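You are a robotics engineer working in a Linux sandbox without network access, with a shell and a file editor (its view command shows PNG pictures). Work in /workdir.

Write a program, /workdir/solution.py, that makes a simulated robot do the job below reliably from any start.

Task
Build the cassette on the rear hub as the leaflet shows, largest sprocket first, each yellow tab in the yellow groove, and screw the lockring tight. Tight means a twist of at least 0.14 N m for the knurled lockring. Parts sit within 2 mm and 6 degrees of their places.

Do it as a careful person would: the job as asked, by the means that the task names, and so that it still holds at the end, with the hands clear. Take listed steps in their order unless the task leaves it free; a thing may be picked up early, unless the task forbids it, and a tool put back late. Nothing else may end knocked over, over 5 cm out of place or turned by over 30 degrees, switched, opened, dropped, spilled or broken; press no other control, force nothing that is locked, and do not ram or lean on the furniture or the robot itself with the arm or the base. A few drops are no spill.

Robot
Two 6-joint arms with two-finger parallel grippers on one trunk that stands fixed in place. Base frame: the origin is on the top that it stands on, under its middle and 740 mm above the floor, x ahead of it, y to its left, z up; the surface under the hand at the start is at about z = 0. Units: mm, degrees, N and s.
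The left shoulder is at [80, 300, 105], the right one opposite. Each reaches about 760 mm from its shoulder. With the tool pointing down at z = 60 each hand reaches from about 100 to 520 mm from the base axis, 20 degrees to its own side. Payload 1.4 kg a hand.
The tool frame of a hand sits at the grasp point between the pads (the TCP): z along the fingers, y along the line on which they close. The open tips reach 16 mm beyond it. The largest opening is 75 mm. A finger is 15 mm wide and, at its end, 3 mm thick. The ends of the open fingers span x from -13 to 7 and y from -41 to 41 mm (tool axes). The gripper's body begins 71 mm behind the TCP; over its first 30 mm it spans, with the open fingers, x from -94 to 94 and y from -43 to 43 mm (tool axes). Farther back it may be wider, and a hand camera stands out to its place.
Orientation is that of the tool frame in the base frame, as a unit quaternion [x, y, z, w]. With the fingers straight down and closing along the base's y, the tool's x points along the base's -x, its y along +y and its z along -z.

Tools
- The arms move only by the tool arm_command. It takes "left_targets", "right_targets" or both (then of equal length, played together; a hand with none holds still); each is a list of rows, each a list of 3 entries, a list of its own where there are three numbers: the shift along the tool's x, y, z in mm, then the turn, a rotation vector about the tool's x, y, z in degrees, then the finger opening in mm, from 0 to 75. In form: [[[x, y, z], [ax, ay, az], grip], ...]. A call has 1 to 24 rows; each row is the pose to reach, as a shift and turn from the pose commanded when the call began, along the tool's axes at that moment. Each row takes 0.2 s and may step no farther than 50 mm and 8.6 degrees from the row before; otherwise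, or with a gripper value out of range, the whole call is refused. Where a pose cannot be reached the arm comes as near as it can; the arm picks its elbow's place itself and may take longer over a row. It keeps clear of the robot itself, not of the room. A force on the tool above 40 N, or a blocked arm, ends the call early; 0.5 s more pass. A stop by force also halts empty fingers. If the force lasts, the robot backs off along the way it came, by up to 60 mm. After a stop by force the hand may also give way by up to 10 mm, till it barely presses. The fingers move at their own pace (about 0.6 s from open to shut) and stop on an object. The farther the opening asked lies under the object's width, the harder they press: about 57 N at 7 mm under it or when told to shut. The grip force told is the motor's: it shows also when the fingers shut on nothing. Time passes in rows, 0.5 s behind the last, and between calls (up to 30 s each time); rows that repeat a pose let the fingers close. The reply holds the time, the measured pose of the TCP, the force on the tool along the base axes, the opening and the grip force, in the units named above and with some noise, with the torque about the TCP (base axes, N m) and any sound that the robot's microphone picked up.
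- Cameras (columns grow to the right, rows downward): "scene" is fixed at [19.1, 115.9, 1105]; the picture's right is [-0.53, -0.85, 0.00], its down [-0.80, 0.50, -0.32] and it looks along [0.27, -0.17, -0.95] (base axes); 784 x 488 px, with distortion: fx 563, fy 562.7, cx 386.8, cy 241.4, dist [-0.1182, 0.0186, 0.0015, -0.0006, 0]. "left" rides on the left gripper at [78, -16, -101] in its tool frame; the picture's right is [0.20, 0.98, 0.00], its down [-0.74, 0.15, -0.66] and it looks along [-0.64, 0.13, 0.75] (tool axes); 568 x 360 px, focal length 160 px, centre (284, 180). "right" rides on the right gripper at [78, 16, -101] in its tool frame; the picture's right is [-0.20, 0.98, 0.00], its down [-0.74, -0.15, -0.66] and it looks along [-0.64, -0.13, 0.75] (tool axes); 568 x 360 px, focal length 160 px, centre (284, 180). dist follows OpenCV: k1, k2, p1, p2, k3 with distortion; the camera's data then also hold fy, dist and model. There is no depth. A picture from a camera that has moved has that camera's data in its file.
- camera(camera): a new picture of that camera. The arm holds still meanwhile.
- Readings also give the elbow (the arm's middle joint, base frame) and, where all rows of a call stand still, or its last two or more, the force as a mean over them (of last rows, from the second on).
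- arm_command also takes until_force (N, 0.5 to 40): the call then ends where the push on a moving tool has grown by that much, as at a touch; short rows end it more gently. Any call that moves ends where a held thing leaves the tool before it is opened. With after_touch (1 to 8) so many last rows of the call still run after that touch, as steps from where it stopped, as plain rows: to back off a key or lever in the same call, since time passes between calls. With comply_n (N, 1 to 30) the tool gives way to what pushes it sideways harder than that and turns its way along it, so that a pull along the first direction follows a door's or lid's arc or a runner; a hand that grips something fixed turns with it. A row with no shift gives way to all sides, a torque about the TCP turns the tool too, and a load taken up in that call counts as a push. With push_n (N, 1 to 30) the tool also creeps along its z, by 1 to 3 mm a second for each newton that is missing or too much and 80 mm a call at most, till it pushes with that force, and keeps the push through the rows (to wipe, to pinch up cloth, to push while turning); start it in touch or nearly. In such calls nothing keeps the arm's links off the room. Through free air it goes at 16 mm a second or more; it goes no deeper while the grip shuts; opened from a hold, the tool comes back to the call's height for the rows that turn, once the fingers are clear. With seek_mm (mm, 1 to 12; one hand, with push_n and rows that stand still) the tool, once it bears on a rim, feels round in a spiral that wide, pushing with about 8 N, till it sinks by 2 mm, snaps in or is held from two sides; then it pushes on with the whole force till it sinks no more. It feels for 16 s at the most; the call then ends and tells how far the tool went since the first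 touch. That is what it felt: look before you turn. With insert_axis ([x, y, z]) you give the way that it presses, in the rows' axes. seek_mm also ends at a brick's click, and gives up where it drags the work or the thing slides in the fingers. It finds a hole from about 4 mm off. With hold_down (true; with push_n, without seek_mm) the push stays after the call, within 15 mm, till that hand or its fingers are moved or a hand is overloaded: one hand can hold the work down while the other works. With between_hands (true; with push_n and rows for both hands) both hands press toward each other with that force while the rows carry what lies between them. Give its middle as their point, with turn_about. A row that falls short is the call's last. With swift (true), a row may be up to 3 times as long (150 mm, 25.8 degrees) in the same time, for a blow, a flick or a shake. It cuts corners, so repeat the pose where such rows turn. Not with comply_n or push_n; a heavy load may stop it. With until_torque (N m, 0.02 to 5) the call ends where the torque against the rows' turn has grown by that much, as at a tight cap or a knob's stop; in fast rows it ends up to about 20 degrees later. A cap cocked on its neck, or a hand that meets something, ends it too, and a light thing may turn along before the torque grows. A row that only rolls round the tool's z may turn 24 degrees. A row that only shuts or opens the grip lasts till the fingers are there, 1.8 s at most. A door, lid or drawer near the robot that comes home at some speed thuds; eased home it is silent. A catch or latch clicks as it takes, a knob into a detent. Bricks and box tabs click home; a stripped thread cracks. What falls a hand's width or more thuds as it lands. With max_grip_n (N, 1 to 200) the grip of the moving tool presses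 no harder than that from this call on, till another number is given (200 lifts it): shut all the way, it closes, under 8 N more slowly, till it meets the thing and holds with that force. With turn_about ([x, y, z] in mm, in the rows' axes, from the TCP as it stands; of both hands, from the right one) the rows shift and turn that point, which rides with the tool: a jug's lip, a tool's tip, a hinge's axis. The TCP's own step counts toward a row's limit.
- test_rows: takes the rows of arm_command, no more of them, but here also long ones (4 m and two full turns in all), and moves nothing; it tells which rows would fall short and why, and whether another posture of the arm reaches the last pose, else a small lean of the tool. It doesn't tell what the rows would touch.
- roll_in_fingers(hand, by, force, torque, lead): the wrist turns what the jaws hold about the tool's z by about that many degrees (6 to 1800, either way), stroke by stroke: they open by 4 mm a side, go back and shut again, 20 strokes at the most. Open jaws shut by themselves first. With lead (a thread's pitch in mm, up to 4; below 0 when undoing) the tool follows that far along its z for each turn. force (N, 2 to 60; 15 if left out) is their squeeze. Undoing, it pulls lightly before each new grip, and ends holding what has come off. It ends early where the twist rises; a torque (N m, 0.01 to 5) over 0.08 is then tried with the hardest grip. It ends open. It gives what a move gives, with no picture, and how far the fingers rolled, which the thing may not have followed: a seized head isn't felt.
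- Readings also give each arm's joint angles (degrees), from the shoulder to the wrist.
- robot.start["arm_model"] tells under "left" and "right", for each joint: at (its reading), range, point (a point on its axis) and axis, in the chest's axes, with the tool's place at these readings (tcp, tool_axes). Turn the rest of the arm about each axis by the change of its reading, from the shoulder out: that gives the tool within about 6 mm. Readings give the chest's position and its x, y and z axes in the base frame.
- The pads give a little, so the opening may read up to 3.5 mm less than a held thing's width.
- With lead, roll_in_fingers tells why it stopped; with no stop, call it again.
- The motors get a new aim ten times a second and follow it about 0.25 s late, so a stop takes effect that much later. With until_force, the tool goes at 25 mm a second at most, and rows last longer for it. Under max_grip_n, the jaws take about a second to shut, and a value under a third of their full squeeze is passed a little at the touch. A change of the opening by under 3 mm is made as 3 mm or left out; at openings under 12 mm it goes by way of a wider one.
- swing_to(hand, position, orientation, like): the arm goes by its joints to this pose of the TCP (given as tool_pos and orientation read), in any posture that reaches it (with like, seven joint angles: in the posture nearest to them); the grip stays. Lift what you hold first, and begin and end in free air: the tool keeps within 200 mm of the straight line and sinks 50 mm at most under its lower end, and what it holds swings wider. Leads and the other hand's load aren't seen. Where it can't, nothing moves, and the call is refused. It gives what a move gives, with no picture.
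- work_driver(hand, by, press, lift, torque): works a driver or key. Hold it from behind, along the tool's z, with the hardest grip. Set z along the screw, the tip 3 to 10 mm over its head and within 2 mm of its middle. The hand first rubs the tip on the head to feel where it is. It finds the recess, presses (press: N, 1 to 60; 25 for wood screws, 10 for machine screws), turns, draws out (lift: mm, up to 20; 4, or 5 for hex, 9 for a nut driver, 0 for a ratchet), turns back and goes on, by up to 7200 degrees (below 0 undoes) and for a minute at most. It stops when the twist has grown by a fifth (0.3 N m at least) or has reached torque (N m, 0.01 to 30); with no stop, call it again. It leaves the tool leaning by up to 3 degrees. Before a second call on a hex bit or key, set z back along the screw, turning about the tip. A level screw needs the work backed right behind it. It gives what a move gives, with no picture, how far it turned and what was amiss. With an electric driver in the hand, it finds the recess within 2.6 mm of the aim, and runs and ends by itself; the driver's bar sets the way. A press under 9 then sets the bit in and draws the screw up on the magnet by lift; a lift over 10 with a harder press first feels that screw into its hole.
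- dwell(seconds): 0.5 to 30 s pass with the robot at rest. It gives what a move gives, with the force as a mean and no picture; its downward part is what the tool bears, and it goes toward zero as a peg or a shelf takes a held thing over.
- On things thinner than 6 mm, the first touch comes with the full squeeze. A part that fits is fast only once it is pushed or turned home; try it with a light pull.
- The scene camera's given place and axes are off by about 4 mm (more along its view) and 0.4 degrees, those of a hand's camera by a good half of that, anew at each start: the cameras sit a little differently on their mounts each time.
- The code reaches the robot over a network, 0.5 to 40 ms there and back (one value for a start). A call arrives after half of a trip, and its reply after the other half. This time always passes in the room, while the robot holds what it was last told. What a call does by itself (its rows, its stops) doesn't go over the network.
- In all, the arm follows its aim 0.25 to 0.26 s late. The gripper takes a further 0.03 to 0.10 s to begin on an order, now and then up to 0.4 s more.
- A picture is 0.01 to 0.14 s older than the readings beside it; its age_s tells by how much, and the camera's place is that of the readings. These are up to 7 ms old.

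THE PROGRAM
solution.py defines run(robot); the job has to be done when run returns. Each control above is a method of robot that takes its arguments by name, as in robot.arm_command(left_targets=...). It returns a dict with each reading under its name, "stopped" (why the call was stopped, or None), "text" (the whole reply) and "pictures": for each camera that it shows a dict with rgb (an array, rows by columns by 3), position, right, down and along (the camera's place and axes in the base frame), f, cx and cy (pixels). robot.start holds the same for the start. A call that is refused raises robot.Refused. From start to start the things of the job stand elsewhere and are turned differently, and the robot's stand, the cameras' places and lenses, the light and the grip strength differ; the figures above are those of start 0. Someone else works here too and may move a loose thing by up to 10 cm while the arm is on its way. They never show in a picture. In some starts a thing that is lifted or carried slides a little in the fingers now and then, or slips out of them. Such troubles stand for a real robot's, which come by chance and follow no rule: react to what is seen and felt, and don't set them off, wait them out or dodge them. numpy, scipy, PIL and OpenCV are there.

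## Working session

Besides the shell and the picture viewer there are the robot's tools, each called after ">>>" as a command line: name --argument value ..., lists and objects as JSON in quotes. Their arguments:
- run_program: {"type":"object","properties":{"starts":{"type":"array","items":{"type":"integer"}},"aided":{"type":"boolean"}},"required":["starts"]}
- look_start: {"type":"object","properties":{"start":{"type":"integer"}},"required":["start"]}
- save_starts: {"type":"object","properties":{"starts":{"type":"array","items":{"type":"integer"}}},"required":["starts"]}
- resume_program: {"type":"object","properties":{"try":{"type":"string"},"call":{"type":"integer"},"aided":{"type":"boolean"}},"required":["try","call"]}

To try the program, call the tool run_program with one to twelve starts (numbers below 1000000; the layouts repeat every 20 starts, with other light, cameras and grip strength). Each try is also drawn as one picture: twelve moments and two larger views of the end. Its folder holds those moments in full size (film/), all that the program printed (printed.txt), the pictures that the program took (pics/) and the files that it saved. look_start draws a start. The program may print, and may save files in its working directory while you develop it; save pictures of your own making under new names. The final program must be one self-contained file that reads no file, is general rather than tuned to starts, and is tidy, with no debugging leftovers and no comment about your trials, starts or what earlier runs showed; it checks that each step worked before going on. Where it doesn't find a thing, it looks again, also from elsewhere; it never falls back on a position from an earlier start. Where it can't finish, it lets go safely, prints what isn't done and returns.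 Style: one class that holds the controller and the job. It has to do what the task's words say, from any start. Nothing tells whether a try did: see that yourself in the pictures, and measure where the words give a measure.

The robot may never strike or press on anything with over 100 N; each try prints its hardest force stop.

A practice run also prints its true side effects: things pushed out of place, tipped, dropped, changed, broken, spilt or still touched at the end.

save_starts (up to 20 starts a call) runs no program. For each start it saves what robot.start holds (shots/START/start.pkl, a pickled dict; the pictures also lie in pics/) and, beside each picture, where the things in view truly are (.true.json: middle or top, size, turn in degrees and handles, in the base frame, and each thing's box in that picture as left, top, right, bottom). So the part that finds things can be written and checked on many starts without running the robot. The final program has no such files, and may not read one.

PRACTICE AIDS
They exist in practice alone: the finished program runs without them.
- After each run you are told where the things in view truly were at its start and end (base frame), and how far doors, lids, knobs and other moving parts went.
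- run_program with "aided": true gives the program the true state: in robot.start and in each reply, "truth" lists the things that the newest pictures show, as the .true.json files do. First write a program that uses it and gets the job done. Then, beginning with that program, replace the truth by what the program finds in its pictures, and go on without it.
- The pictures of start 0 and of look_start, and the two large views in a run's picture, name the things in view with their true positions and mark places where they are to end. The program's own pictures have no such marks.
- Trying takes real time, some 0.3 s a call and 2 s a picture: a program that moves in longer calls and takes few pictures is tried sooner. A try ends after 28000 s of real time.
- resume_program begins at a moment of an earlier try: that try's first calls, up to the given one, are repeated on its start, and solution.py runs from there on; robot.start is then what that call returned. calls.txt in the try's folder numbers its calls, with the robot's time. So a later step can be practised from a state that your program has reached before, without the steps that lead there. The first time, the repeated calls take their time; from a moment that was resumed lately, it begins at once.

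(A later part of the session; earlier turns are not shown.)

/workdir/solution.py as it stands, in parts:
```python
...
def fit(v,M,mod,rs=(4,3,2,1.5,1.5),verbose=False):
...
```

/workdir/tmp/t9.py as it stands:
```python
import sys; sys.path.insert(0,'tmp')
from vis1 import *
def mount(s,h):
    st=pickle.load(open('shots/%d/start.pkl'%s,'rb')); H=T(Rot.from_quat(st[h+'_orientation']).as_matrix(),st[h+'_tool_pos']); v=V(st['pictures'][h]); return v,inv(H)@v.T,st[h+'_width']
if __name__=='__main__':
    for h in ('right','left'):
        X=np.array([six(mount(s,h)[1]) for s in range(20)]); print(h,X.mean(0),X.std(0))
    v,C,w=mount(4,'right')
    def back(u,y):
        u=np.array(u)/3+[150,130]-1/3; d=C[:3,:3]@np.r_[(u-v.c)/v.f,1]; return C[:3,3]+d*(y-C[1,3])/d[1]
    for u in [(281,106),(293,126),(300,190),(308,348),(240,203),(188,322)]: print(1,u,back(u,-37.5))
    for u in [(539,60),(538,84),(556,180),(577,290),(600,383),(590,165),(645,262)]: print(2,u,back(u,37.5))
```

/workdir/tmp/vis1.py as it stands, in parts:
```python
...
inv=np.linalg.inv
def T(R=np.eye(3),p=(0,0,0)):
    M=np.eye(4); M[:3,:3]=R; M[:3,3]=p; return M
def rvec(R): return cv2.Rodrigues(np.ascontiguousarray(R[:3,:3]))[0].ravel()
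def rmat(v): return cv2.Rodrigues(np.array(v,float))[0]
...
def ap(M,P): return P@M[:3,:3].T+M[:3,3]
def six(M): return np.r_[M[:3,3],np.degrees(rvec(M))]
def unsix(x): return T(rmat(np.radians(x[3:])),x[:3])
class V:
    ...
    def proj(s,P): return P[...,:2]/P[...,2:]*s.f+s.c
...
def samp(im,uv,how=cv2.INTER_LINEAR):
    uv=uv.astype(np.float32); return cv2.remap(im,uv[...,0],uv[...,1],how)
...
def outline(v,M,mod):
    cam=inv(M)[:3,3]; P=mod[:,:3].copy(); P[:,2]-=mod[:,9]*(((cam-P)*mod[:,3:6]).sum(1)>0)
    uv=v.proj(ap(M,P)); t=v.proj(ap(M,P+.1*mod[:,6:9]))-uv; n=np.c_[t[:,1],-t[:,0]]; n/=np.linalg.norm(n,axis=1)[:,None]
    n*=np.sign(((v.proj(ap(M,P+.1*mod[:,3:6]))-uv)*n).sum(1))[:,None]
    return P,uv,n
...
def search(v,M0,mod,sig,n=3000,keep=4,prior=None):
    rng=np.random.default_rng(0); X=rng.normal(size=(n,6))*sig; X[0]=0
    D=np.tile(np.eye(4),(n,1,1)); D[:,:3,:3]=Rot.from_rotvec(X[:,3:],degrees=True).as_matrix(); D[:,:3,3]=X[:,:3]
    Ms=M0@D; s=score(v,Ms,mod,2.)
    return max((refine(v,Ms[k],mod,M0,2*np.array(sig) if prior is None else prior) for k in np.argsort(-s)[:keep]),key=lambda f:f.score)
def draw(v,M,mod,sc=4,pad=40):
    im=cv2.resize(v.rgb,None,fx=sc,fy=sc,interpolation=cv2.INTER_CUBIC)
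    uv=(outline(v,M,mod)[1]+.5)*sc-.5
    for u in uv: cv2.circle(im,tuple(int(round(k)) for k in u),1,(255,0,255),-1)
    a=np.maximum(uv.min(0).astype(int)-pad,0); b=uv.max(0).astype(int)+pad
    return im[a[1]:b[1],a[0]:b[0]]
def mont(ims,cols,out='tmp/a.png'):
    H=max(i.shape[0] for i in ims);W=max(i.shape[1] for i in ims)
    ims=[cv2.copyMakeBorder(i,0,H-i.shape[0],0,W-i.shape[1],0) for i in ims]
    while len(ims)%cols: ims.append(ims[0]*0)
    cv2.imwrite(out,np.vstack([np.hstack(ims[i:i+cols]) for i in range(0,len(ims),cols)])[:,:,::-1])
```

```bash
cd /workdir; cat > tmp/t11.py <<'E'
import sys; sys.path.insert(0,'tmp')
from vis1 import *
from t9 import mount
from scipy.optimize import least_squares
DARK=(-.33,-.33,-.33)
def seg(a,b,n,N,col=DARK):
    a=np.array(a,float); b=np.array(b,float); t=(b-a)/np.linalg.norm(b-a); P=a+(b-a)*((np.arange(n)+.5)/n)[:,None]
    return np.c_[P,np.tile(np.r_[N,t,0,col],(n,1))]
def fingers(p,w):
    A,B,B2,O,O1,O2=p[0:2],p[2:4],p[4:6],p[6:9],p[9:12],p[12:15]; out=[]
    for s in (-1,1):
        f=lambda q:(q[0],s*(w/2+(q[2] if len(q)>2 else 0)),q[1])
        out+=[seg(f(A),f(B),4,(0,-s,0)),seg(f(B),f(B2),16,(0,-s,0)),seg(f(O),f(O1),10,(0,s,0)),seg(f(O1),f(O2),14,(0,s,0)),seg(f(A),f(O),2,(1,0,1))]
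    return np.vstack(out)
NOM={'right':unsix(np.array([78.55,16.15,-100.82,-29.51,-36.2,96.81])),'left':unsix(np.array([78.55,-16.15,-100.82,-34.34,-27.97,74.7]))}
p=np.array([5.4,14.9,-3.9,16.7,-33,-26,4,15,2.2,0,-7,10.5,5,-48,26.])
vs=[(h,)+mount(s,h) for s in range(20) for h in NOM]
def targets(v,M,mod,r=2.5):
    P,uv,n=outline(v,M,mod); s=np.arange(-r-.5,r+.51,.25); q=uv[:,None]+s[None,:,None]*n[:,None]
    pr=samp(v.im,q,cv2.INTER_CUBIC).mean(2); g=pr[:,4:]-pr[:,:-4]; s=s[2:-2]; k=g.argmax(1)
    w=np.maximum(g-.6*g.max(1)[:,None],0)*(abs(s-s[k][:,None])<1.3)+1e-9; d=(w*s).sum(1)/w.sum(1)
    return uv+d[:,None]*n,n,(g.max(1)/25).clip(0,1)*(k>0)*(k<len(s)-1)
if __name__=='__main__':
  Ms=[search(v,inv(NOM[h]),fingers(p,75),(2.5,2.5,2.5,.01,.01,.01),n=1500,keep=2).M for h,v,C,w in vs]
  for it in range(4):
    tg=[targets(v,M,fingers(p,75),3.5 if it<2 else 2) for (h,v,C,w),M in zip(vs,Ms)]
    x0=np.r_[p,np.array([six(inv(M)@inv(NOM[h])) for (h,v,C,w),M in zip(vs,Ms)]).ravel()]; p0=p.copy()
    def Mof(h,d): return inv(T(rmat(np.radians(d[3:]))@NOM[h][:3,:3],NOM[h][:3,3]+d[:3]))
    x0[15:]=np.array([np.r_[inv(M)[:3,3]-NOM[h][:3,3],np.degrees(rvec(inv(M)[:3,:3]@NOM[h][:3,:3].T))] for (h,v,C,w),M in zip(vs,Ms)]).ravel()
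    def res(x):
        P=fingers(x[:15],75)[:,:3]; d=x[15:].reshape(-1,6); r=[(x[:15]-p0)/3,(d/[2.4,2.4,2.4,.25,.25,.25]).ravel()*.5]
        for (h,v,C,w),(u,n,wt),di in zip(vs,tg,d): r.append(((v.proj(ap(Mof(h,di),P))-u)*n).sum(1)*wt/.3*.5)
        return np.concatenate(r)
    R=least_squares(res,x0,loss='soft_l1',max_nfev=12); p=R.x[:15]; d=R.x[15:].reshape(-1,6); Ms=[Mof(h,di) for (h,v,C,w),di in zip(vs,d)]
    print(p,np.median(abs(R.fun[255:]))*.6); print(d[::2].mean(0),d[1::2].mean(0),d.std(0))
  print(d[:8]); pickle.dump((p,d),open('tmp/fing.pkl','wb'))
  mont([draw(vs[i][1],Ms[i],fingers(p,75),4,20) for i in (0,1,8,13,26,31)],2)
E
python tmp/t11.py
```

```text
[  6.89  15.22  -4.83  15.87 -36.79 -27.25   7.32  14.08   2.11   8.28 -13.76   6.37   9.23 -52.99  21.96] 0.11472795841988588
[-1.03 -0.77  1.46 -0.22  0.03  0.05] [ 0.27  0.3   0.    0.26 -0.01 -0.19] [2.12 1.57 2.3  0.29 0.17 0.17]
[  6.54  14.98  -5.18  15.01 -36.49 -28.11   7.37  14.55   2.29   8.68 -14.1    6.41   9.62 -53.89  21.78] 0.12093508147657772
[-0.68 -0.98  0.94 -0.3   0.05  0.03] [ 0.7   0.45 -0.46  0.33 -0.05 -0.2 ] [2.07 1.74 2.29 0.35 0.16 0.25]
[  6.33  14.99  -5.44  14.53 -36.39 -28.29   7.41  14.51   2.28   8.83 -14.37   6.33   9.73 -53.93  21.65] 0.11724694312402885
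[-0.63 -0.97  0.84 -0.3   0.04  0.05] [ 0.73  0.44 -0.64  0.34 -0.04 -0.21] [2.08 1.79 2.3  0.35 0.14 0.28]
[  6.22  14.99  -5.62  14.33 -36.38 -28.39   7.44  14.47   2.24   8.86 -14.48   6.32   9.81 -53.94  21.55] 0.11405909378694973
[-0.64 -0.97  0.8  -0.31  0.04  0.05] [ 0.74  0.47 -0.69  0.34 -0.04 -0.2 ] [2.09 1.8  2.32 0.36 0.14 0.27]
[[-2.59 -1.93  1.01 -0.28  0.11  0.  ]
 [ 2.04  1.99 -0.41  0.42 -0.08 -0.41]
 [-2.61 -0.44  0.62 -0.42  0.06  0.09]
 [-1.01 -0.8  -3.13  0.25 -0.17 -0.08]
 [ 0.58 -1.11  3.13 -0.39  0.13  0.22]
 [ 5.48  1.09 -3.23  0.09 -0.06 -0.25]
 [-0.84  1.6   3.51 -0.31  0.13  0.03]
 [ 4.47 -0.26 -3.33  0.08 -0.13 -0.35]]
```

View /workdir/tmp/a.png

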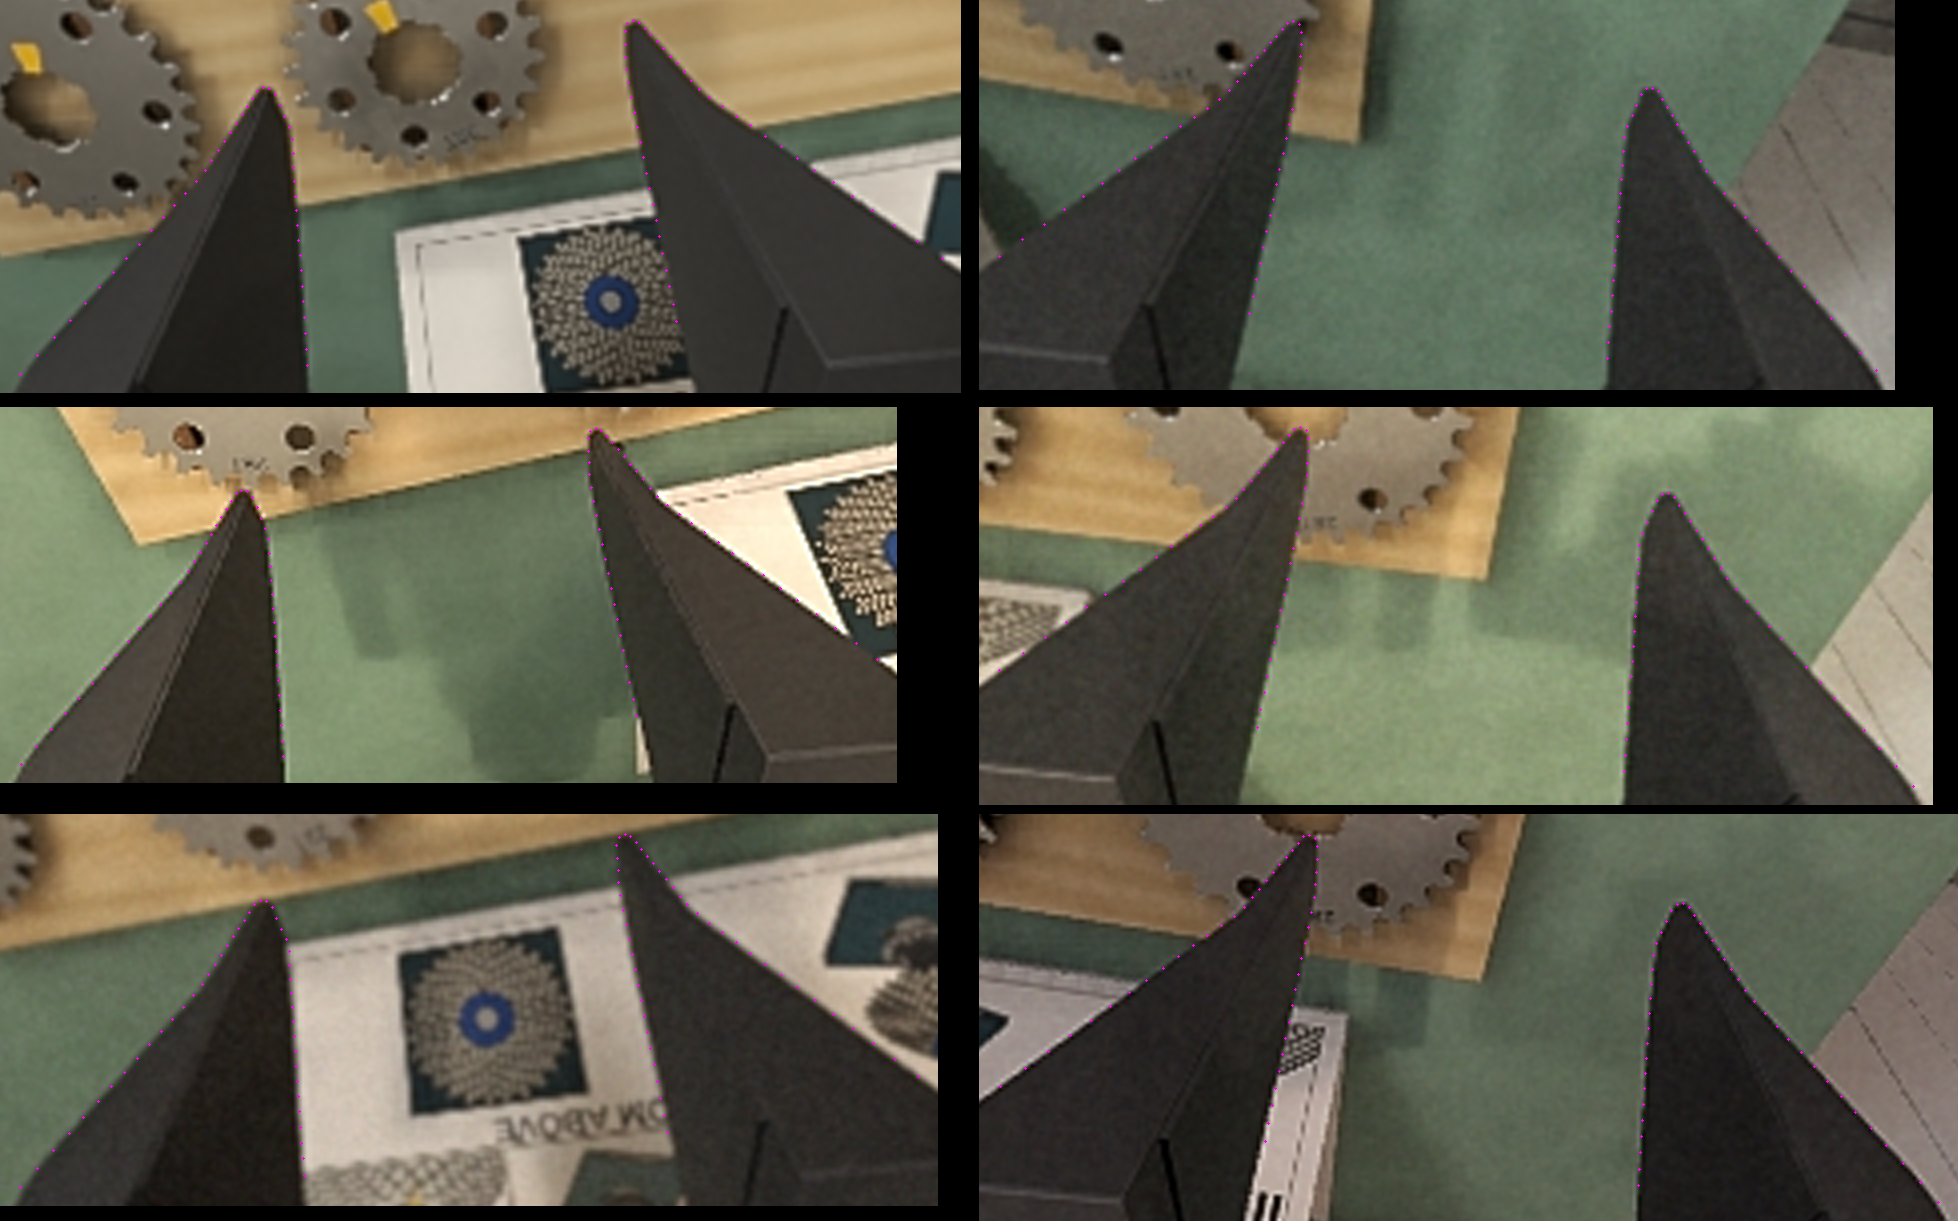

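```bash
cd /workdir; mkdir -p src
cat > src/vis.py <<'E'
from types import SimpleNamespace as Bag

import cv2
import numpy as np
from numpy.linalg import inv, norm
from scipy.spatial.transform import Rotation

# Poses are 4 x 4 matrices, in mm and degrees.


def rmat(v):
    return cv2.Rodrigues(np.radians(np.array(v, float)))[0]


def rvec(M):
    return np.degrees(Rotation.from_matrix(M[:3, :3]).as_rotvec())


def pose(x=0, y=0, z=0, ax=0, ay=0, az=0):
    M = np.eye(4)
    M[:3, :3], M[:3, 3] = rmat([ax, ay, az]), (x, y, z)
    return M


def six(M):
    return np.r_[M[:3, 3], rvec(M)]


def apply(M, P):
    return np.asarray(P) @ M[:3, :3].T + M[:3, 3]


def yaw_of(M):
    return np.degrees(np.arctan2(M[1, 0] - M[0, 1], M[0, 0] + M[1, 1]))


def tilt_of(M):
    return np.degrees(np.arccos(np.clip(M[2, 2], -1, 1)))


def level(M, z=None):
    return pose(M[0, 3], M[1, 3], M[2, 3] if z is None else z, az=yaw_of(M))


def wrap(a, period=360):
    return (a + period / 2) % period - period / 2


# Edge models. A row holds a point, its outward normal, its tangent, the height of the wall
# under it, and weights on log RGB that give more inside the edge than outside.

METAL, YELLOW, RED, BLUE = (-1, 0, 1), (.5, .5, -1), (1, -1, 0), (-1, 0, 1)
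DARK, BRIGHT = (-.33, -.33, -.33), (.33, .33, .33)


def arc(r, angles, colour, x=0, z=0, out=1, wall=0):
    a = np.radians(angles)
    N = np.c_[np.cos(a), np.sin(a), 0 * a]
    return np.c_[N * r + [x, 0, z], out * N, np.cross([0, 0, 1], N), np.tile([wall, *colour], (len(a), 1))]


def circle(r, n, colour, **more):
    return arc(r, np.arange(n) * 360 / n, colour, **more)


def line(a, b, n, normal, colour, wall=0):
    a, b = np.array(a, float), np.array(b, float)
    P = a + (b - a) * ((np.arange(n) + .5) / n)[:, None]
    return np.c_[P, np.tile([*normal, *(b - a) / norm(b - a), wall, *colour], (n, 1))]


def moved(M, model):
    R = M[:3, :3].T
    return np.c_[apply(M, model[:, :3]), model[:, 3:6] @ R, model[:, 6:9] @ R, model[:, 9:]]


def sprocket_edges(teeth, thick):
    pitch = 6.35 / np.sin(np.pi / teeth)
    gap = arc(4, [115, 148, 180, 212, 245], METAL, x=pitch, out=-1, wall=thick)
    rows = [moved(pose(az=(k + .5) * 360 / teeth), gap) for k in range(teeth)]
    rows += [circle(pitch + 2.3, teeth, METAL, wall=1.8), circle(17, 36, METAL, out=-1, wall=thick)[2:-1]]
    if teeth >= 20:
        hole = circle(5.2, 10, METAL, x=pitch - 13.3, out=-1, wall=thick)
        rows += [moved(pose(az=a), hole) for a in range(30, 360, 60)]
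    end = min(26, pitch - 5)
    rows += [moved(pose(az=9 * s), line((17, 0, 0), (end, 0, 0), 5, (0, s, 0), YELLOW)) for s in (-1, 1)]
    return np.vstack(rows)


def finger_corners(width, side):
    corners = [(6.2, 0, 15), (-5.6, 0, 14.3), (-36.4, 0, -28.4), (7.4, 2.2, 14.5), (8.9, 6.3, -14.5), (9.8, 21.6, -53.9)]
    return (np.array(corners) + [0, width / 2, 0]) * [1, side, 1]


def finger_edges(width):
    rows = []
    for s in (-1, 1):
        near, far, back, outer, knee, root = finger_corners(width, s)
        rows += [line(near, far, 4, (0, -s, 0), DARK), line(far, back, 16, (0, -s, 0), DARK), line(near, outer, 2, (1, 0, 1), DARK),
                 line(outer, knee, 10, (0, s, 0), DARK), line(knee, root, 14, (0, s, 0), DARK)]
    return np.vstack(rows)


# Pictures.


def make_view(picture):
    rgb, f = picture['rgb'], np.array([picture['f'], picture.get('fy', picture['f'])], float)
    c = np.array([picture['cx'], picture['cy']]) - .5
    free = np.ones(rgb.shape[:2], np.float32)
    if picture.get('dist') is not None:
        K = np.array([[f[0], 0, c[0]], [0, f[1], c[1]], [0, 0, 1]])
        c = c + 60
        wide = K + [[0, 0, 60], [0, 0, 60], [0, 0, 0]]
        maps = cv2.initUndistortRectifyMap(K, np.array(picture['dist'], float), None, wide,
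                                           (rgb.shape[1] + 120, rgb.shape[0] + 120), cv2.CV_32FC1)
        rgb, free = cv2.remap(rgb, *maps, cv2.INTER_CUBIC), cv2.remap(free, *maps, cv2.INTER_LINEAR)
    axes = np.array([picture['right'], picture['down'], picture['along']], float).T
    image = rgb.astype(np.float32)
    return Bag(image=image, log=np.log(cv2.GaussianBlur(image, (0, 0), .6) + 12), free=free, f=f, c=c,
               pose=pose(*picture['position'], *rvec(axes)))


def project(view, P):
    return P[..., :2] / np.maximum(P[..., 2:], 1) * view.f + view.c


def sample(image, uv, how=cv2.INTER_LINEAR):
    uv = uv.clip(-9999, 9999).astype(np.float32)
    return cv2.remap(image, uv[..., 0], uv[..., 1], how)


def hide(view, points, margin=2):
    """Leave out of all fits the part of the picture that these points (camera frame) span."""
    hull = cv2.convexHull(project(view, points).clip(-3000, 3000).round().astype(np.int32))
    cv2.fillConvexPoly(view.free, hull, 0)
    cv2.polylines(view.free, [hull], True, 0, max(1, 2 * margin))


def outline(view, M, model):
    """The model's visible edge points, their pixels and their normals in the picture."""
    P = model[:, :3].copy()
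    P[:, 2] -= model[:, 9] * (((inv(M)[:3, 3] - P) * model[:, 3:6]).sum(1) > 0)
    uv = project(view, apply(M, P))
    t = project(view, apply(M, P + .1 * model[:, 6:9])) - uv
    n = np.c_[t[:, 1], -t[:, 0]] / (norm(t, axis=1)[:, None] + 1e-12)
    n *= np.sign(((project(view, apply(M, P + .1 * model[:, 3:6])) - uv) * n).sum(1))[:, None]
    return P, uv, n


def score(view, Ms, model, reach=1.3):
    """For each pose: the share of the unhidden edges that show their contrast."""
    P, _, n = outline(view, Ms[0], model)
    uv = project(view, P @ Ms[:, :3, :3].transpose(0, 2, 1) + Ms[:, None, :3, 3])
    inner, outer = uv - reach * n, uv + reach * n
    contrast = ((sample(view.log, inner) - sample(view.log, outer)) * model[:, 10:]).sum(2)
    free = sample(view.free, inner) * sample(view.free, outer) > .99
    return ((4 * contrast).clip(-1, 1) * free).sum(1) / np.maximum(free.sum(1), .35 * len(model))


def refine(view, M, model, guess, spread, reaches=(3, 2, 1.5, 1.2, 1.2)):
    """Pull the pose M (camera frame) onto the picture's edges, within spread of the guess."""
    prior, swell = np.diag(1 / np.r_[spread, .3] ** 2), 0
    for r in reaches:
        P, uv, n = outline(view, M, model)
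        s = np.arange(-r - 1, r + 1.01, .25)
        along = uv[:, None] + (s + swell)[None, :, None] * n[:, None]
        tone, colour = (sample(view.log, along) * model[:, None, 10:]).sum(2), sample(view.image, along, cv2.INTER_CUBIC)
        contrast, slope, s = tone[:, :-8] - tone[:, 8:], norm(colour[:, 2:-6] - colour[:, 6:-2], axis=2), s[4:-4]
        merit = contrast.clip(0, .3) * (np.sqrt(slope) if r < 2.5 else 1) * np.exp(-.5 * (s / (1.5 * r)) ** 2)
        k = merit.argmax(1)
        away = abs(s - s[k][:, None])
        peak = np.maximum(merit - .6 * merit.max(1)[:, None], 0) * (away < 1.3) + 1e-9 * (away == 0)
        found = uv + (peak @ s / peak.sum(1) + swell)[:, None] * n
        trust = (contrast[np.arange(len(k)), k] / .2).clip(0, 1) ** 2 * (k > 0) * (k < len(s) - 1)
        trust *= sample(view.free, along).min(1) > .99
        for _ in range(3):
            C = apply(M, P)
            depth, nf = np.maximum(C[:, 2:], 1), n * view.f
            miss = ((project(view, C) - found) * n).sum(1) + swell
            grad = np.c_[nf, -(nf * C[:, :2] / depth).sum(1)] / depth @ M[:3, :3]
            J = np.c_[grad, np.radians(np.cross(P, grad)), np.ones(len(P))]
            w = 2 * trust / (1 + (3 * miss / r) ** 2)
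            H = J.T @ (J * w[:, None]) + prior
            x = -np.linalg.solve(H, J.T @ (w * miss) + prior @ np.r_[six(inv(guess) @ M), swell])
            M, swell = M @ pose(*x[:6]), swell + x[6]
    return Bag(M=M, cov=inv(H)[:6, :6], score=score(view, M[None], model)[0], swell=swell, miss=miss, w=w,
               rms=np.sqrt(w @ miss ** 2 / max(w.sum(), 1e-6)))


def search(view, guess, model, spread, tries=2500, keep=4):
    """The best fit of the model near the guess (camera frame); spread is per axis of the model."""
    x = np.random.default_rng(0).normal(size=(tries, 6)) * spread
    x[0] = 0
    steps = np.tile(np.eye(4), (tries, 1, 1))
    steps[:, :3, :3], steps[:, :3, 3] = Rotation.from_rotvec(x[:, 3:], degrees=True).as_matrix(), x[:, :3]
    Ms = guess @ steps
    best = np.argsort(-score(view, Ms, model, 2))[:keep]
    return max((refine(view, Ms[k], model, guess, 2 * np.array(spread)) for k in best), key=lambda fit: fit.score)
E
cat > src/dbg.py <<'E'
import pickle, json
np.set_printoptions(suppress=True,linewidth=200,precision=2)
def draw(v,M,mod,sc=4,pad=40,gamma=1,im=None):
    im=cv2.resize((255*(v.image/255)**gamma).astype(np.uint8),None,fx=sc,fy=sc,interpolation=cv2.INTER_CUBIC)
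    u0=outline(v,M,mod)[1]; fr=sample(v.free,u0[None])[0]>.99; uv=(u0+.5)*sc-.5
    for u,f in zip(uv.clip(-9999,9999),fr): cv2.circle(im,tuple(int(round(k)) for k in u),1,(255,0,255) if f else (0,120,255),-1)
    a=np.maximum(uv.min(0).astype(int)-pad,0); b=np.maximum(uv.max(0).astype(int)+pad,a+10)
    return im[a[1]:b[1],a[0]:b[0]]
def mont(ims,cols,out='tmp/a.png'):
    H=max(i.shape[0] for i in ims);W=max(i.shape[1] for i in ims)
    ims=[cv2.copyMakeBorder(i,0,H-i.shape[0],0,W-i.shape[1],0) for i in ims]
    while len(ims)%cols: ims.append(ims[0]*0)
    cv2.imwrite(out,np.vstack([np.hstack(ims[i:i+cols]) for i in range(0,len(ims),cols)])[:,:,::-1])
def picfile(p):
    d=json.load(open(p[:-4]+'.json')); d['rgb']=cv2.imread(p)[:,:,::-1].copy(); return d
SP={28:(425,185,-82),26:(428,-448,-104),24:(435,40,-85),22:(438,-310,-73),20:(285,200,-99),18:(295,-465,-78),16:(310,85,-96),14:(320,-358,-106),12:(320,-8,-80)}
def world(N): x,y,a=SP[N]; return pose(x,y,17.8 if N>12 else 20.3,az=a-90)
E
python - <<'E'
import pickle
st=pickle.load(open('/workdir/shots/0/start.pkl','rb'))
for c,p in st['pictures'].items(): print(c,{k:(v if k!='rgb' else v.shape) for k,v in p.items()})
print(st['arm_model']['right']); print(st.keys())
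E
```

```text
scene {'position': array([  19.1,  115.9, 1105. ]), 'right': array([-0.532 , -0.8468,  0.    ]), 'down': array([-0.803 ,  0.5045, -0.3172]), 'along': array([ 0.2686, -0.1688, -0.9484]), 'f': 563.0, 'cx': 386.8, 'cy': 241.4, 'fy': 562.7, 'dist': array([-0.1182,  0.0186,  0.0015, -0.0006,  0.    ]), 'model': 'radial', 'age_s': 0.034, 'rgb': (488, 784, 3)}
right {'position': array([ 322.4, -278.6,  221.7]), 'right': array([ 2.033e-01,  9.792e-01, -5.000e-04]), 'down': array([ 0.754 , -0.1563,  0.638 ]), 'along': array([ 0.6246, -0.13  , -0.7701]), 'f': 159.7, 'cx': 284.0, 'cy': 180.0, 'age_s': 0.051, 'rgb': (360, 568, 3)}
left {'position': array([319.8, 280. , 215.1]), 'right': array([-0.2067,  0.9784, -0.0059]), 'down': array([0.7485, 0.1619, 0.6431]), 'along': array([ 0.6301,  0.1286, -0.7658]), 'f': 159.7, 'cx': 284.0, 'cy': 180.0, 'age_s': 0.032, 'rgb': (360, 568, 3)}
{'at': [0.54, 26.32, 0.0, 73.7, 81.37, 89.65, 0.66], 'range': [[-148.0, 173.0], [-88.0, 118.0], [0.0, 0.0], [2.0, 175.0], [-88.0, 88.0], [2.0, 178.0], [-118.0, 118.0]], 'point': [[60.0, -300.0, -40.9], [80.0, -299.8, 0.0], [80.0, -299.8, 0.0], [197.0, -298.7, 236.7], [448.7, -296.3, 253.1], [486.4, -296.0, 178.2], [446.1, -296.1, 143.9]], 'axis': [[0.0, 0.0, 1.0], [-0.0094, 1.0, 0.0], [0.0, 0.0, 0.0], [-0.0094, 1.0, 0.0], [-0.0094, 1.0, 0.0], [-0.9997, -0.0094, 0.0242], [-0.0243, 0.0059, -0.9997]], 'slides': [False, False, False, False, False, False, False], 'tcp': [398.9, -295.3, 14.0], 'tool_axes': [[-0.9997, 0.0021, 0.0243], [0.0022, 1.0, 0.0058], [-0.0243, 0.0059, -0.9997]]}
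dict_keys(['stopped', 'text', 'clock', 'left_tool_pos', 'left_orientation', 'left_ft_force', 'left_wrist_torque', 'left_width', 'left_finger_force', 'left_joint angles', 'left_elbow', 'right_tool_pos', 'right_orientation', 'right_ft_force', 'right_wrist_torque', 'right_width', 'right_finger_force', 'right_joint angles', 'right_elbow', 'chest position', 'chest axes', 'pictures', 'arm_model'])
```

```bash
cd /workdir; python - <<'E'
import pickle,numpy as np
for s in range(0,20,2):
    st=pickle.load(open('/workdir/shots/%d/start.pkl'%s,'rb')); print(st['chest position'],st['right_tool_pos'],st['left_tool_pos'],st['arm_model']['right']['point'][0],st['pictures']['scene']['position'],st['pictures']['scene']['f'],st['pictures']['scene']['rgb'].shape,st['pictures']['right']['f'])
E
cat > src/arm.py <<'E'


# The arms.

JOINTS = [0, 1, 3, 4, 5, 6]
FRICTION = np.array([.3, .95, .6, .45, .45, .6])
FINGERS_DOWN = pose(ay=180)
TIP = pose(5, 0, 15)


def forward(arm, q):
    """The tool's pose at the joint angles q, and its change per degree of each joint."""
    M, axes, points = np.eye(4), [], []
    for axis, point, angle in zip(arm.axes, arm.points, q - arm.rest):
        axes.append(M[:3, :3] @ axis)
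        points.append(apply(M, point))
        turn = pose(0, 0, 0, *axis * angle)
        turn[:3, 3] = point - turn[:3, :3] @ point
        M = M @ turn
    M = M @ arm.tool
    return M, np.vstack([np.radians(np.cross(axes, M[:3, 3] - np.array(points))).T, np.array(axes).T])


def gap(goal, M):
    """From M to the goal: shift and turn along the base's axes."""
    return np.r_[goal[:3, 3] - M[:3, 3], rvec(goal @ inv(M))]


def solve(arm, goal, q, margin=1):
    """Joint angles for a pose of the tool, and by how much they miss it."""
    weight = np.array([1, 1, 1, 3.5, 3.5, 3.5])
    for _ in range(25):
        M, J = forward(arm, q)
        miss, J = gap(goal, M) * weight, J * weight[:, None]
        step = np.linalg.solve(J.T @ J + .003 * np.eye(6), J.T @ miss).clip(-20, 20)
        before, q = q, np.clip(q + step, arm.limits[:, 0] + margin, arm.limits[:, 1] - margin)
        if abs(q - before).max() < .01:
            break
    return q, norm(miss)


def between(A, B, t):
    M = A @ pose(0, 0, 0, *rvec(inv(A) @ B) * t)
    M[:3, 3] = A[:3, 3] + (B[:3, 3] - A[:3, 3]) * t
    return M


class Cassette:
    def __init__(self, robot):
        self.robot = robot
        self.arms = {side: self.make_arm(side, robot.start) for side in ('left', 'right')}

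    # Moving.

    def make_arm(self, side, start):
        model, chest = start['arm_model'][side], pose(*start['chest position'])
        axes = np.array(model['axis'])[JOINTS]
        arm = Bag(side=side, axes=axes / norm(axes, axis=1)[:, None], points=apply(chest, model['point'])[JOINTS],
                  rest=np.array(model['at'])[JOINTS], limits=np.array(model['range'])[JOINTS],
                  tool=chest @ pose(*model['tcp'], *rvec(np.array(model['tool_axes']).T)),
                  offset=np.zeros(6), doubt=np.diag([1, 1.5, 1.5, 2, 2, 2.]) ** 2, sag=np.zeros(6), sag_doubt=np.full(6, .3 ** 2), grip=75)
        self.read(arm, start)
        arm.aim = arm.q.copy()
        view = make_view(start['pictures'][side])
        arm.mount = inv(forward(arm, arm.q)[0]) @ view.pose
        fit = search(view, inv(arm.mount), finger_edges(arm.width), (2.5, 2.5, 2.5, .15, .15, .15))
        arm.mount = inv(fit.M)
        return arm

    def read(self, arm, reply):
        side = arm.side
        told = pose(*reply[side + '_tool_pos'], *Rotation.from_quat(reply[side + '_orientation']).as_rotvec(degrees=True))
        arm.q = solve(arm, told, np.array(reply[side + '_joint angles'])[JOINTS], -5)[0]
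        arm.width, arm.squeeze = reply[side + '_width'], reply[side + '_finger_force']
        arm.force, arm.torque = np.array(reply[side + '_ft_force']), np.array(reply[side + '_wrist_torque'])

    def tool(self, arm):
        """Where the tool is believed to be."""
        return forward(arm, arm.q + arm.offset)[0]

    def play(self, arm, goals, free=True, extra=None, **options):
        """One call with a row for each pose; every joint is led by what its friction holds it back."""
        start, origin, rows = arm.q, inv(forward(arm, arm.aim)[0]), []
        q, mark, way, lead = start, start, np.zeros(6), arm.aim - start
        for k, goal in enumerate(goals):
            q = solve(arm, goal, q + arm.offset)[0] - arm.offset
            moving = abs(q - mark) > .06
            way, mark = np.where(moving, np.sign(q - mark), way), np.where(moving, q, mark)
            lead = np.where(way != 0, arm.sag + FRICTION * way, lead)
            if extra is not None: lead = arm.sag + extra[k] * FRICTION
            row = six(origin @ forward(arm, q + lead)[0]).tolist()
            rows.append([row[:3], row[3:], arm.grip])
        reply = self.reply = self.robot.arm_command(**{arm.side + '_targets': rows}, **options)
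        self.read(arm, reply)
        arm.aim = arm.q.copy() if reply['stopped'] else q + lead
        travel = abs(arm.q - start)
        arm.doubt += np.diag((.03 + .01 * travel) ** 2)
        arm.sag_doubt += (.03 + .01 * travel.max()) ** 2
        if free and not reply['stopped']:
            gain = (way * (arm.q - start) > .15) * arm.sag_doubt / (arm.sag_doubt + .25 ** 2)
            arm.sag += gain * (q - arm.q)
            arm.sag_doubt *= 1 - gain
        self.trace.append((arm.side, start, q, lead, arm.q, free))
        return reply

    def go(self, arm, goal, step=30, **options):
        """Move the tool along a straight line."""
        start = self.tool(arm)
        way = gap(goal, start)
        n = int(np.ceil(max(.5, norm(way[:3]) / step, norm(way[3:]) / 6)))
        times = list(np.arange(1, n + 1) / n)
        if norm(way[:3]) / n > 6:
            times[-1:] = 1 - .35 / n, 1 - .1 / n, 1
        for k in range(0, len(times), 24):
            reply = self.play(arm, [between(start, goal, t) for t in times[k:k + 24]], **options)
            if reply['stopped']:
                break
        return reply

    def settle(self, arm, goal, within=.7, tries=5, **options):
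        for _ in range(tries):
            self.go(arm, goal, **options)
            miss = gap(goal, self.tool(arm))
            if norm(miss[:3]) < within and norm(miss[3:]) < .8 * within:
                break

    def jaws(self, arm, opening, force=None):
        arm.grip = opening
        limit = {'max_grip_n': force} if force else {}
        self.reply = self.robot.arm_command(**{arm.side + '_targets': [[[0, 0, 0], [0, 0, 0], opening]] * 6}, **limit)
        self.read(arm, self.reply)

    # Seeing.

    def look(self, arm, tag=''):
        reply = self.robot.camera(camera=arm.side)
        view = make_view(reply['pictures'][arm.side])
        view.pose = self.tool(arm) @ arm.mount
        for s in (-1, 1):
            hide(view, apply(inv(arm.mount), finger_corners(arm.width, s)))
        hide(view, apply(inv(arm.mount), [(x, y, z) for x in (-35, 25) for y in (-65, 65) for z in (-55, -110)]))
        self.record(arm, reply, view, tag)
        return view

    def learn(self, arm, view, fit, place, loose):
        """Correct the joints' offsets by a fit of a thing that lies level at about this place."""
        seen = view.pose @ fit.M
        M, J = forward(arm, arm.q + arm.offset)
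        J[:3] += np.radians(np.cross(J[3:].T, seen[:3, 3] - M[:3, 3])).T
        R = np.kron(np.eye(2), seen[:3, :3])
        noise = R @ fit.cov @ R.T + np.diag(np.square([loose[0], loose[0], .2, .1, .1, loose[1]]))
        gain = arm.doubt @ J.T @ inv(J @ arm.doubt @ J.T + noise)
        arm.offset = arm.offset + gain @ gap(place, seen)
        arm.doubt = (np.eye(6) - gain @ J) @ arm.doubt
        view.pose = self.tool(arm) @ arm.mount
        return view.pose @ fit.M
E
cat > src/hook.py <<'E'
    trace=[]; log=[]
    def record(self,arm,reply,view,tag):
        t=reply.get('truth'); self.truth=t
        self.log.append(dict(tag=tag,side=arm.side,rgb=view.image.astype(np.uint8),free=view.free>.5,pose=view.pose,q=arm.q,offset=arm.offset,mount=arm.mount,width=arm.width,truth=t))
    def dump(self):
        pickle.dump(dict(log=self.log,trace=self.trace,arms={k:vars(a) for k,a in self.arms.items()}),open('log.pkl','wb'))
    def true(self,name):
        t=self.reply['truth']; t=t['things'] if isinstance(t,dict) else t
        return [(x['centre'],x['yaw'],x['tilt']) for x in t if x['name'].startswith(name)]
def hand(x,y,z,yaw=0,lean=0): return pose(x,y,z,az=yaw)@pose(ay=-lean)@FINGERS_DOWN@inv(TIP)
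def logview(e):
    im=e['rgb'].astype(np.float32)
    return Bag(image=im,log=np.log(cv2.GaussianBlur(im,(0,0),.6)+12),free=e['free'].astype(np.float32),f=np.array([159.7,159.7]),c=np.array([283.5,179.5]),pose=e['pose'])
E
cat > src/x1.py <<'E'
def run(robot):
    c=Cassette(robot)
    try: test(c)
    finally: c.dump()
def test(c):
    a=c.arms['right']; print(six(a.mount))
    # dither test
    G=hand(400,-280,90,10,20); c.go(a,G); c.settle(a,G); rng=np.random.default_rng(1)
    for mode in ('plain','dither','slow'):
        E=[]
        for k in range(14):
            g=pose(*rng.normal(size=3)*2)@G
            if mode=='plain': c.go(a,g)
            elif mode=='slow': c.go(a,g,step=.4)
            else:
                amp=np.array([1.8,1.8,-1.6,-1.6,1.4,1.4,-1.25,-1.25,1.1,1.1,-1,-1,.9,.9,-.8,-.8,.7,.7,-.6,-.6,.5,-.4,0])
                q0=solve(a,g,a.q)[0]; c.play(a,[g]*len(amp),extra=amp,free=False); a.sag+=.4*(q0-a.q)
            E.append(gap(g,c.tool(a)))
        E=np.array(E); print(mode,E.mean(0),E.std(0),a.sag)
    for (x,y,z,yaw,lean) in [(330,-150,190,25,15),(350,-130,175,30,30),(380,-115,190,30,45),(350,-130,170,30,55),(330,-200,175,30,55),(390,-200,180,70,30),(330,-130,185,-10,25),(400,-300,60,0,0),(400,-300,60,20,30),(300,-420,70,-30,0),(420,-440,60,-20,20),(330,-360,50,-10,0)]:
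        g=hand(x,y,z,yaw,lean); print(solve(a,g,a.q)[1].round(1),end=' ')
        if z<100 and c.tool(a)[2,3]>150: c.go(a,hand(380,-300,185,0,25))
        c.go(a,g); c.look(a)
    c.go(a,hand(330,-360,100,0,0))
    a=c.arms['left']; print(six(a.mount))
    for (x,y,z,yaw,lean) in [(430,200,60,-20,10),(430,200,60,-50,35),(300,200,50,-20,0),(310,85,50,-50,35),(430,40,60,-40,20),(330,0,185,-45,30),(350,-130,175,-55,38),(350,-130,170,-55,55),(360,-150,190,-55,45),(330,-80,175,-40,50)]:
        g=hand(x,y,z,yaw,lean); print(solve(a,g,a.q)[1].round(1),end=' '); c.go(a,g); c.look(a)
E
cat > mk.sh <<'E'
cd /workdir; cat src/vis.py src/dbg.py src/arm.py $2 src/hook.py > tmp/lib2.py; cat tmp/lib2.py src/$1.py > solution.py
E
sh mk.sh x1; python -c "
import sys; sys.path.insert(0,'tmp')
from lib2 import *
import time
class R: pass
for s in (0,3,13):
  r=R(); r.start=pickle.load(open('shots/%d/start.pkl'%s,'rb')); t=time.time(); c=Cassette(r); print(time.time()-t,[six(a.mount) for a in c.arms.values()])
a=c.arms['right']; t=time.time(); print(solve(a,hand(350,-130,175,30,30),a.q),time.time()-t)
"
```

```text
[-0.0, 0.1, 104.9] [398.6, -295.2, 118.9] [396.6, 294.9, 112.9] [60.0, -300.0, -40.9] [  19.1  115.9 1105. ] 563.0 (488, 784, 3) 159.7
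[0.0, -0.1, 104.9] [397.7, -295.8, 119.4] [396.7, 294.8, 113.2] [60.0, -300.0, -40.9] [ -77.8  -35.7 1083.2] 601.0 (488, 784, 3) 159.7
[-0.2, -0.1, 105.2] [397.9, -295.4, 118.6] [397.0, 295.2, 108.7] [60.0, -300.0, -40.9] [ -22.6   37.2 1113.3] 580.4 (488, 784, 3) 159.7
[-0.0, 0.2, 105.0] [397.1, -295.5, 119.1] [397.3, 295.5, 112.4] [60.0, -300.0, -40.9] [  46.7  140.2 1092.1] 548.6 (488, 784, 3) 159.7
[0.1, -0.1, 105.2] [396.2, -294.8, 118.9] [397.5, 294.8, 112.2] [60.0, -300.0, -40.9] [  52.3  149.5 1100.8] 603.5 (488, 784, 3) 159.7
[0.1, 0.0, 105.0] [398.3, -294.8, 119.1] [396.7, 295.7, 112.4] [60.0, -300.0, -40.9] [  88.   156.3 1098.8] 563.4 (488, 784, 3) 159.7
[0.0, 0.0, 105.0] [396.7, -295.1, 119.3] [395.2, 295.4, 113.0] [60.0, -300.0, -40.9] [   4.6  187.4 1070. ] 563.3 (488, 784, 3) 159.7
[-0.1, 0.0, 105.2] [398.0, -295.3, 119.1] [396.1, 295.0, 112.5] [60.0, -300.0, -40.9] [  71.2  133.5 1101.4] 548.6 (488, 784, 3) 159.7
[0.1, 0.1, 104.9] [399.1, -295.2, 118.4] [396.0, 295.9, 109.4] [60.0, -300.0, -40.9] [  68.7   10.6 1120.2] 573.9 (488, 784, 3) 159.7
[-0.0, 0.0, 105.1] [394.8, -295.6, 124.6] [397.6, 294.9, 118.1] [60.0, -300.0, -40.9] [-122.8  -18.2 1083.9] 598.0 (488, 784, 3) 159.7
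0.09460926055908203 [array([  80.56,  -13.76, -100.83,  -34.08,  -28.22,   74.37]), array([ 75.85,  14.45, -99.38, -29.55, -36.03,  96.94])]
0.08247160911560059 [array([  83.06,  -15.86, -104.14,  -34.3 ,  -28.06,   74.55]), array([ 77.8 ,  17.97, -97.27, -29.62, -36.01,  97.  ])]
0.08230113983154297 [array([ 77.08, -13.45, -98.17, -34.06, -28.17,  74.56]), array([  78.35,   16.43, -100.03,  -29.62,  -36.29,   96.91])]
(array([30.43, -3.42, 95.28, 58.14, 90.22,  0.38]), np.float64(9.05165848915281e-05)) 0.0011868476867675781
```

>>> run_program --starts '[0]' --aided true

```text
start 0: the program ran to its end; ended at 187 s after 95 calls; force stops 0; side effects: none; picture: runs/008_start0/film.png
truly, at the start (base frame, mm): twenty eight tooth sprocket middle [425.0, 185.0, 17.0], turned -82.0 degrees; cassette spacer middle [226.0, 94.0, 17.0], turned -90.0 degrees; twenty six tooth sprocket middle [428.0, -448.0, 17.0], turned -104.0 degrees; cassette spacer middle [226.0, 19.0, 17.0], turned -90.0 degrees; twenty four tooth sprocket middle [435.0, 40.0, 17.0], turned -85.0 degrees; cassette spacer middle [226.0, -56.0, 17.0], turned -90.0 degrees; twenty two tooth sprocket middle [438.0, -310.0, 17.0], turned -73.0 degrees; cassette spacer middle [226.0, -131.0, 17.0], turned -90.0 degrees; twenty tooth sprocket middle [285.0, 200.0, 17.0], turned -99.0 degrees; cassette spacer middle [226.0, -206.0, 17.0], turned -90.0 degrees; eighteen tooth sprocket middle [295.0, -465.0, 17.0], turned -78.0 degrees; cassette spacer middle [226.0, -281.0, 17.0], turned -90.0 degrees; sixteen tooth sprocket middle [310.0, 85.0, 17.0], turned -96.0 degrees; cassette spacer middle [226.0, -356.0, 17.0], turned -90.0 degrees; fourteen tooth sprocket middle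 [320.0, -358.0, 17.0], turned -106.0 degrees; twelve tooth sprocket middle [320.0, -8.0, 18.0], turned -80.0 degrees
truly, at the end (base frame, mm): twenty eight tooth sprocket middle [425.0, 185.0, 17.0], turned -82.0 degrees; cassette spacer middle [226.0, 94.0, 17.0], turned -90.0 degrees; twenty six tooth sprocket middle [428.0, -448.0, 17.0], turned -104.0 degrees; cassette spacer middle [226.0, 19.0, 17.0], turned -90.0 degrees; twenty four tooth sprocket middle [435.0, 40.0, 17.0], turned -85.0 degrees; cassette spacer middle [226.0, -56.0, 17.0], turned -90.0 degrees; twenty two tooth sprocket middle [438.0, -310.0, 17.0], turned -73.0 degrees; cassette spacer middle [226.0, -131.0, 17.0], turned -90.0 degrees; twenty tooth sprocket middle [285.0, 200.0, 17.0], turned -99.0 degrees; cassette spacer middle [226.0, -206.0, 17.0], turned -90.0 degrees; eighteen tooth sprocket middle [295.0, -465.0, 17.0], turned -78.0 degrees; cassette spacer middle [226.0, -281.0, 17.0], turned -90.0 degrees; sixteen tooth sprocket middle [310.0, 85.0, 17.0], turned -96.0 degrees; cassette spacer middle [226.0, -356.0, 17.0], turned -90.0 degrees; fourteen tooth sprocket middle [320.0, -358.0, 17.0], turned -106.0 degrees; knurled lockring middle [329.0, -265.0, 15.0], turned 86.0 degrees
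[ 75.85  14.45 -99.38 -29.55 -36.03  96.94]
plain [-0.11 -0.33  0.22  0.   -0.05 -0.04] [1.13 0.82 1.67 0.2  0.43 0.25] [ 0.09 -0.19  0.13 -0.2  -0.02  0.03]
dither [-0.15  0.    0.05 -0.01  0.03 -0.03] [1.03 0.57 1.16 0.06 0.22 0.11] [ 0.14 -0.25  0.1   0.03  0.13  0.22]
slow [ 0.22  0.03  0.14  0.04 -0.06  0.06] [1.06 0.8  1.76 0.14 0.27 0.31] [ 0.08 -0.35  0.13 -0.2  -0.11  0.02]
0.0 0.0 0.0 0.0 0.0 0.0 0.0 0.0 0.0 0.0 0.0 0.0 [  80.56  -13.76 -100.83  -34.08  -28.21   74.37]
0.0 0.0 0.0 0.0 0.0 0.0 0.0 0.0 0.0 0.0
```

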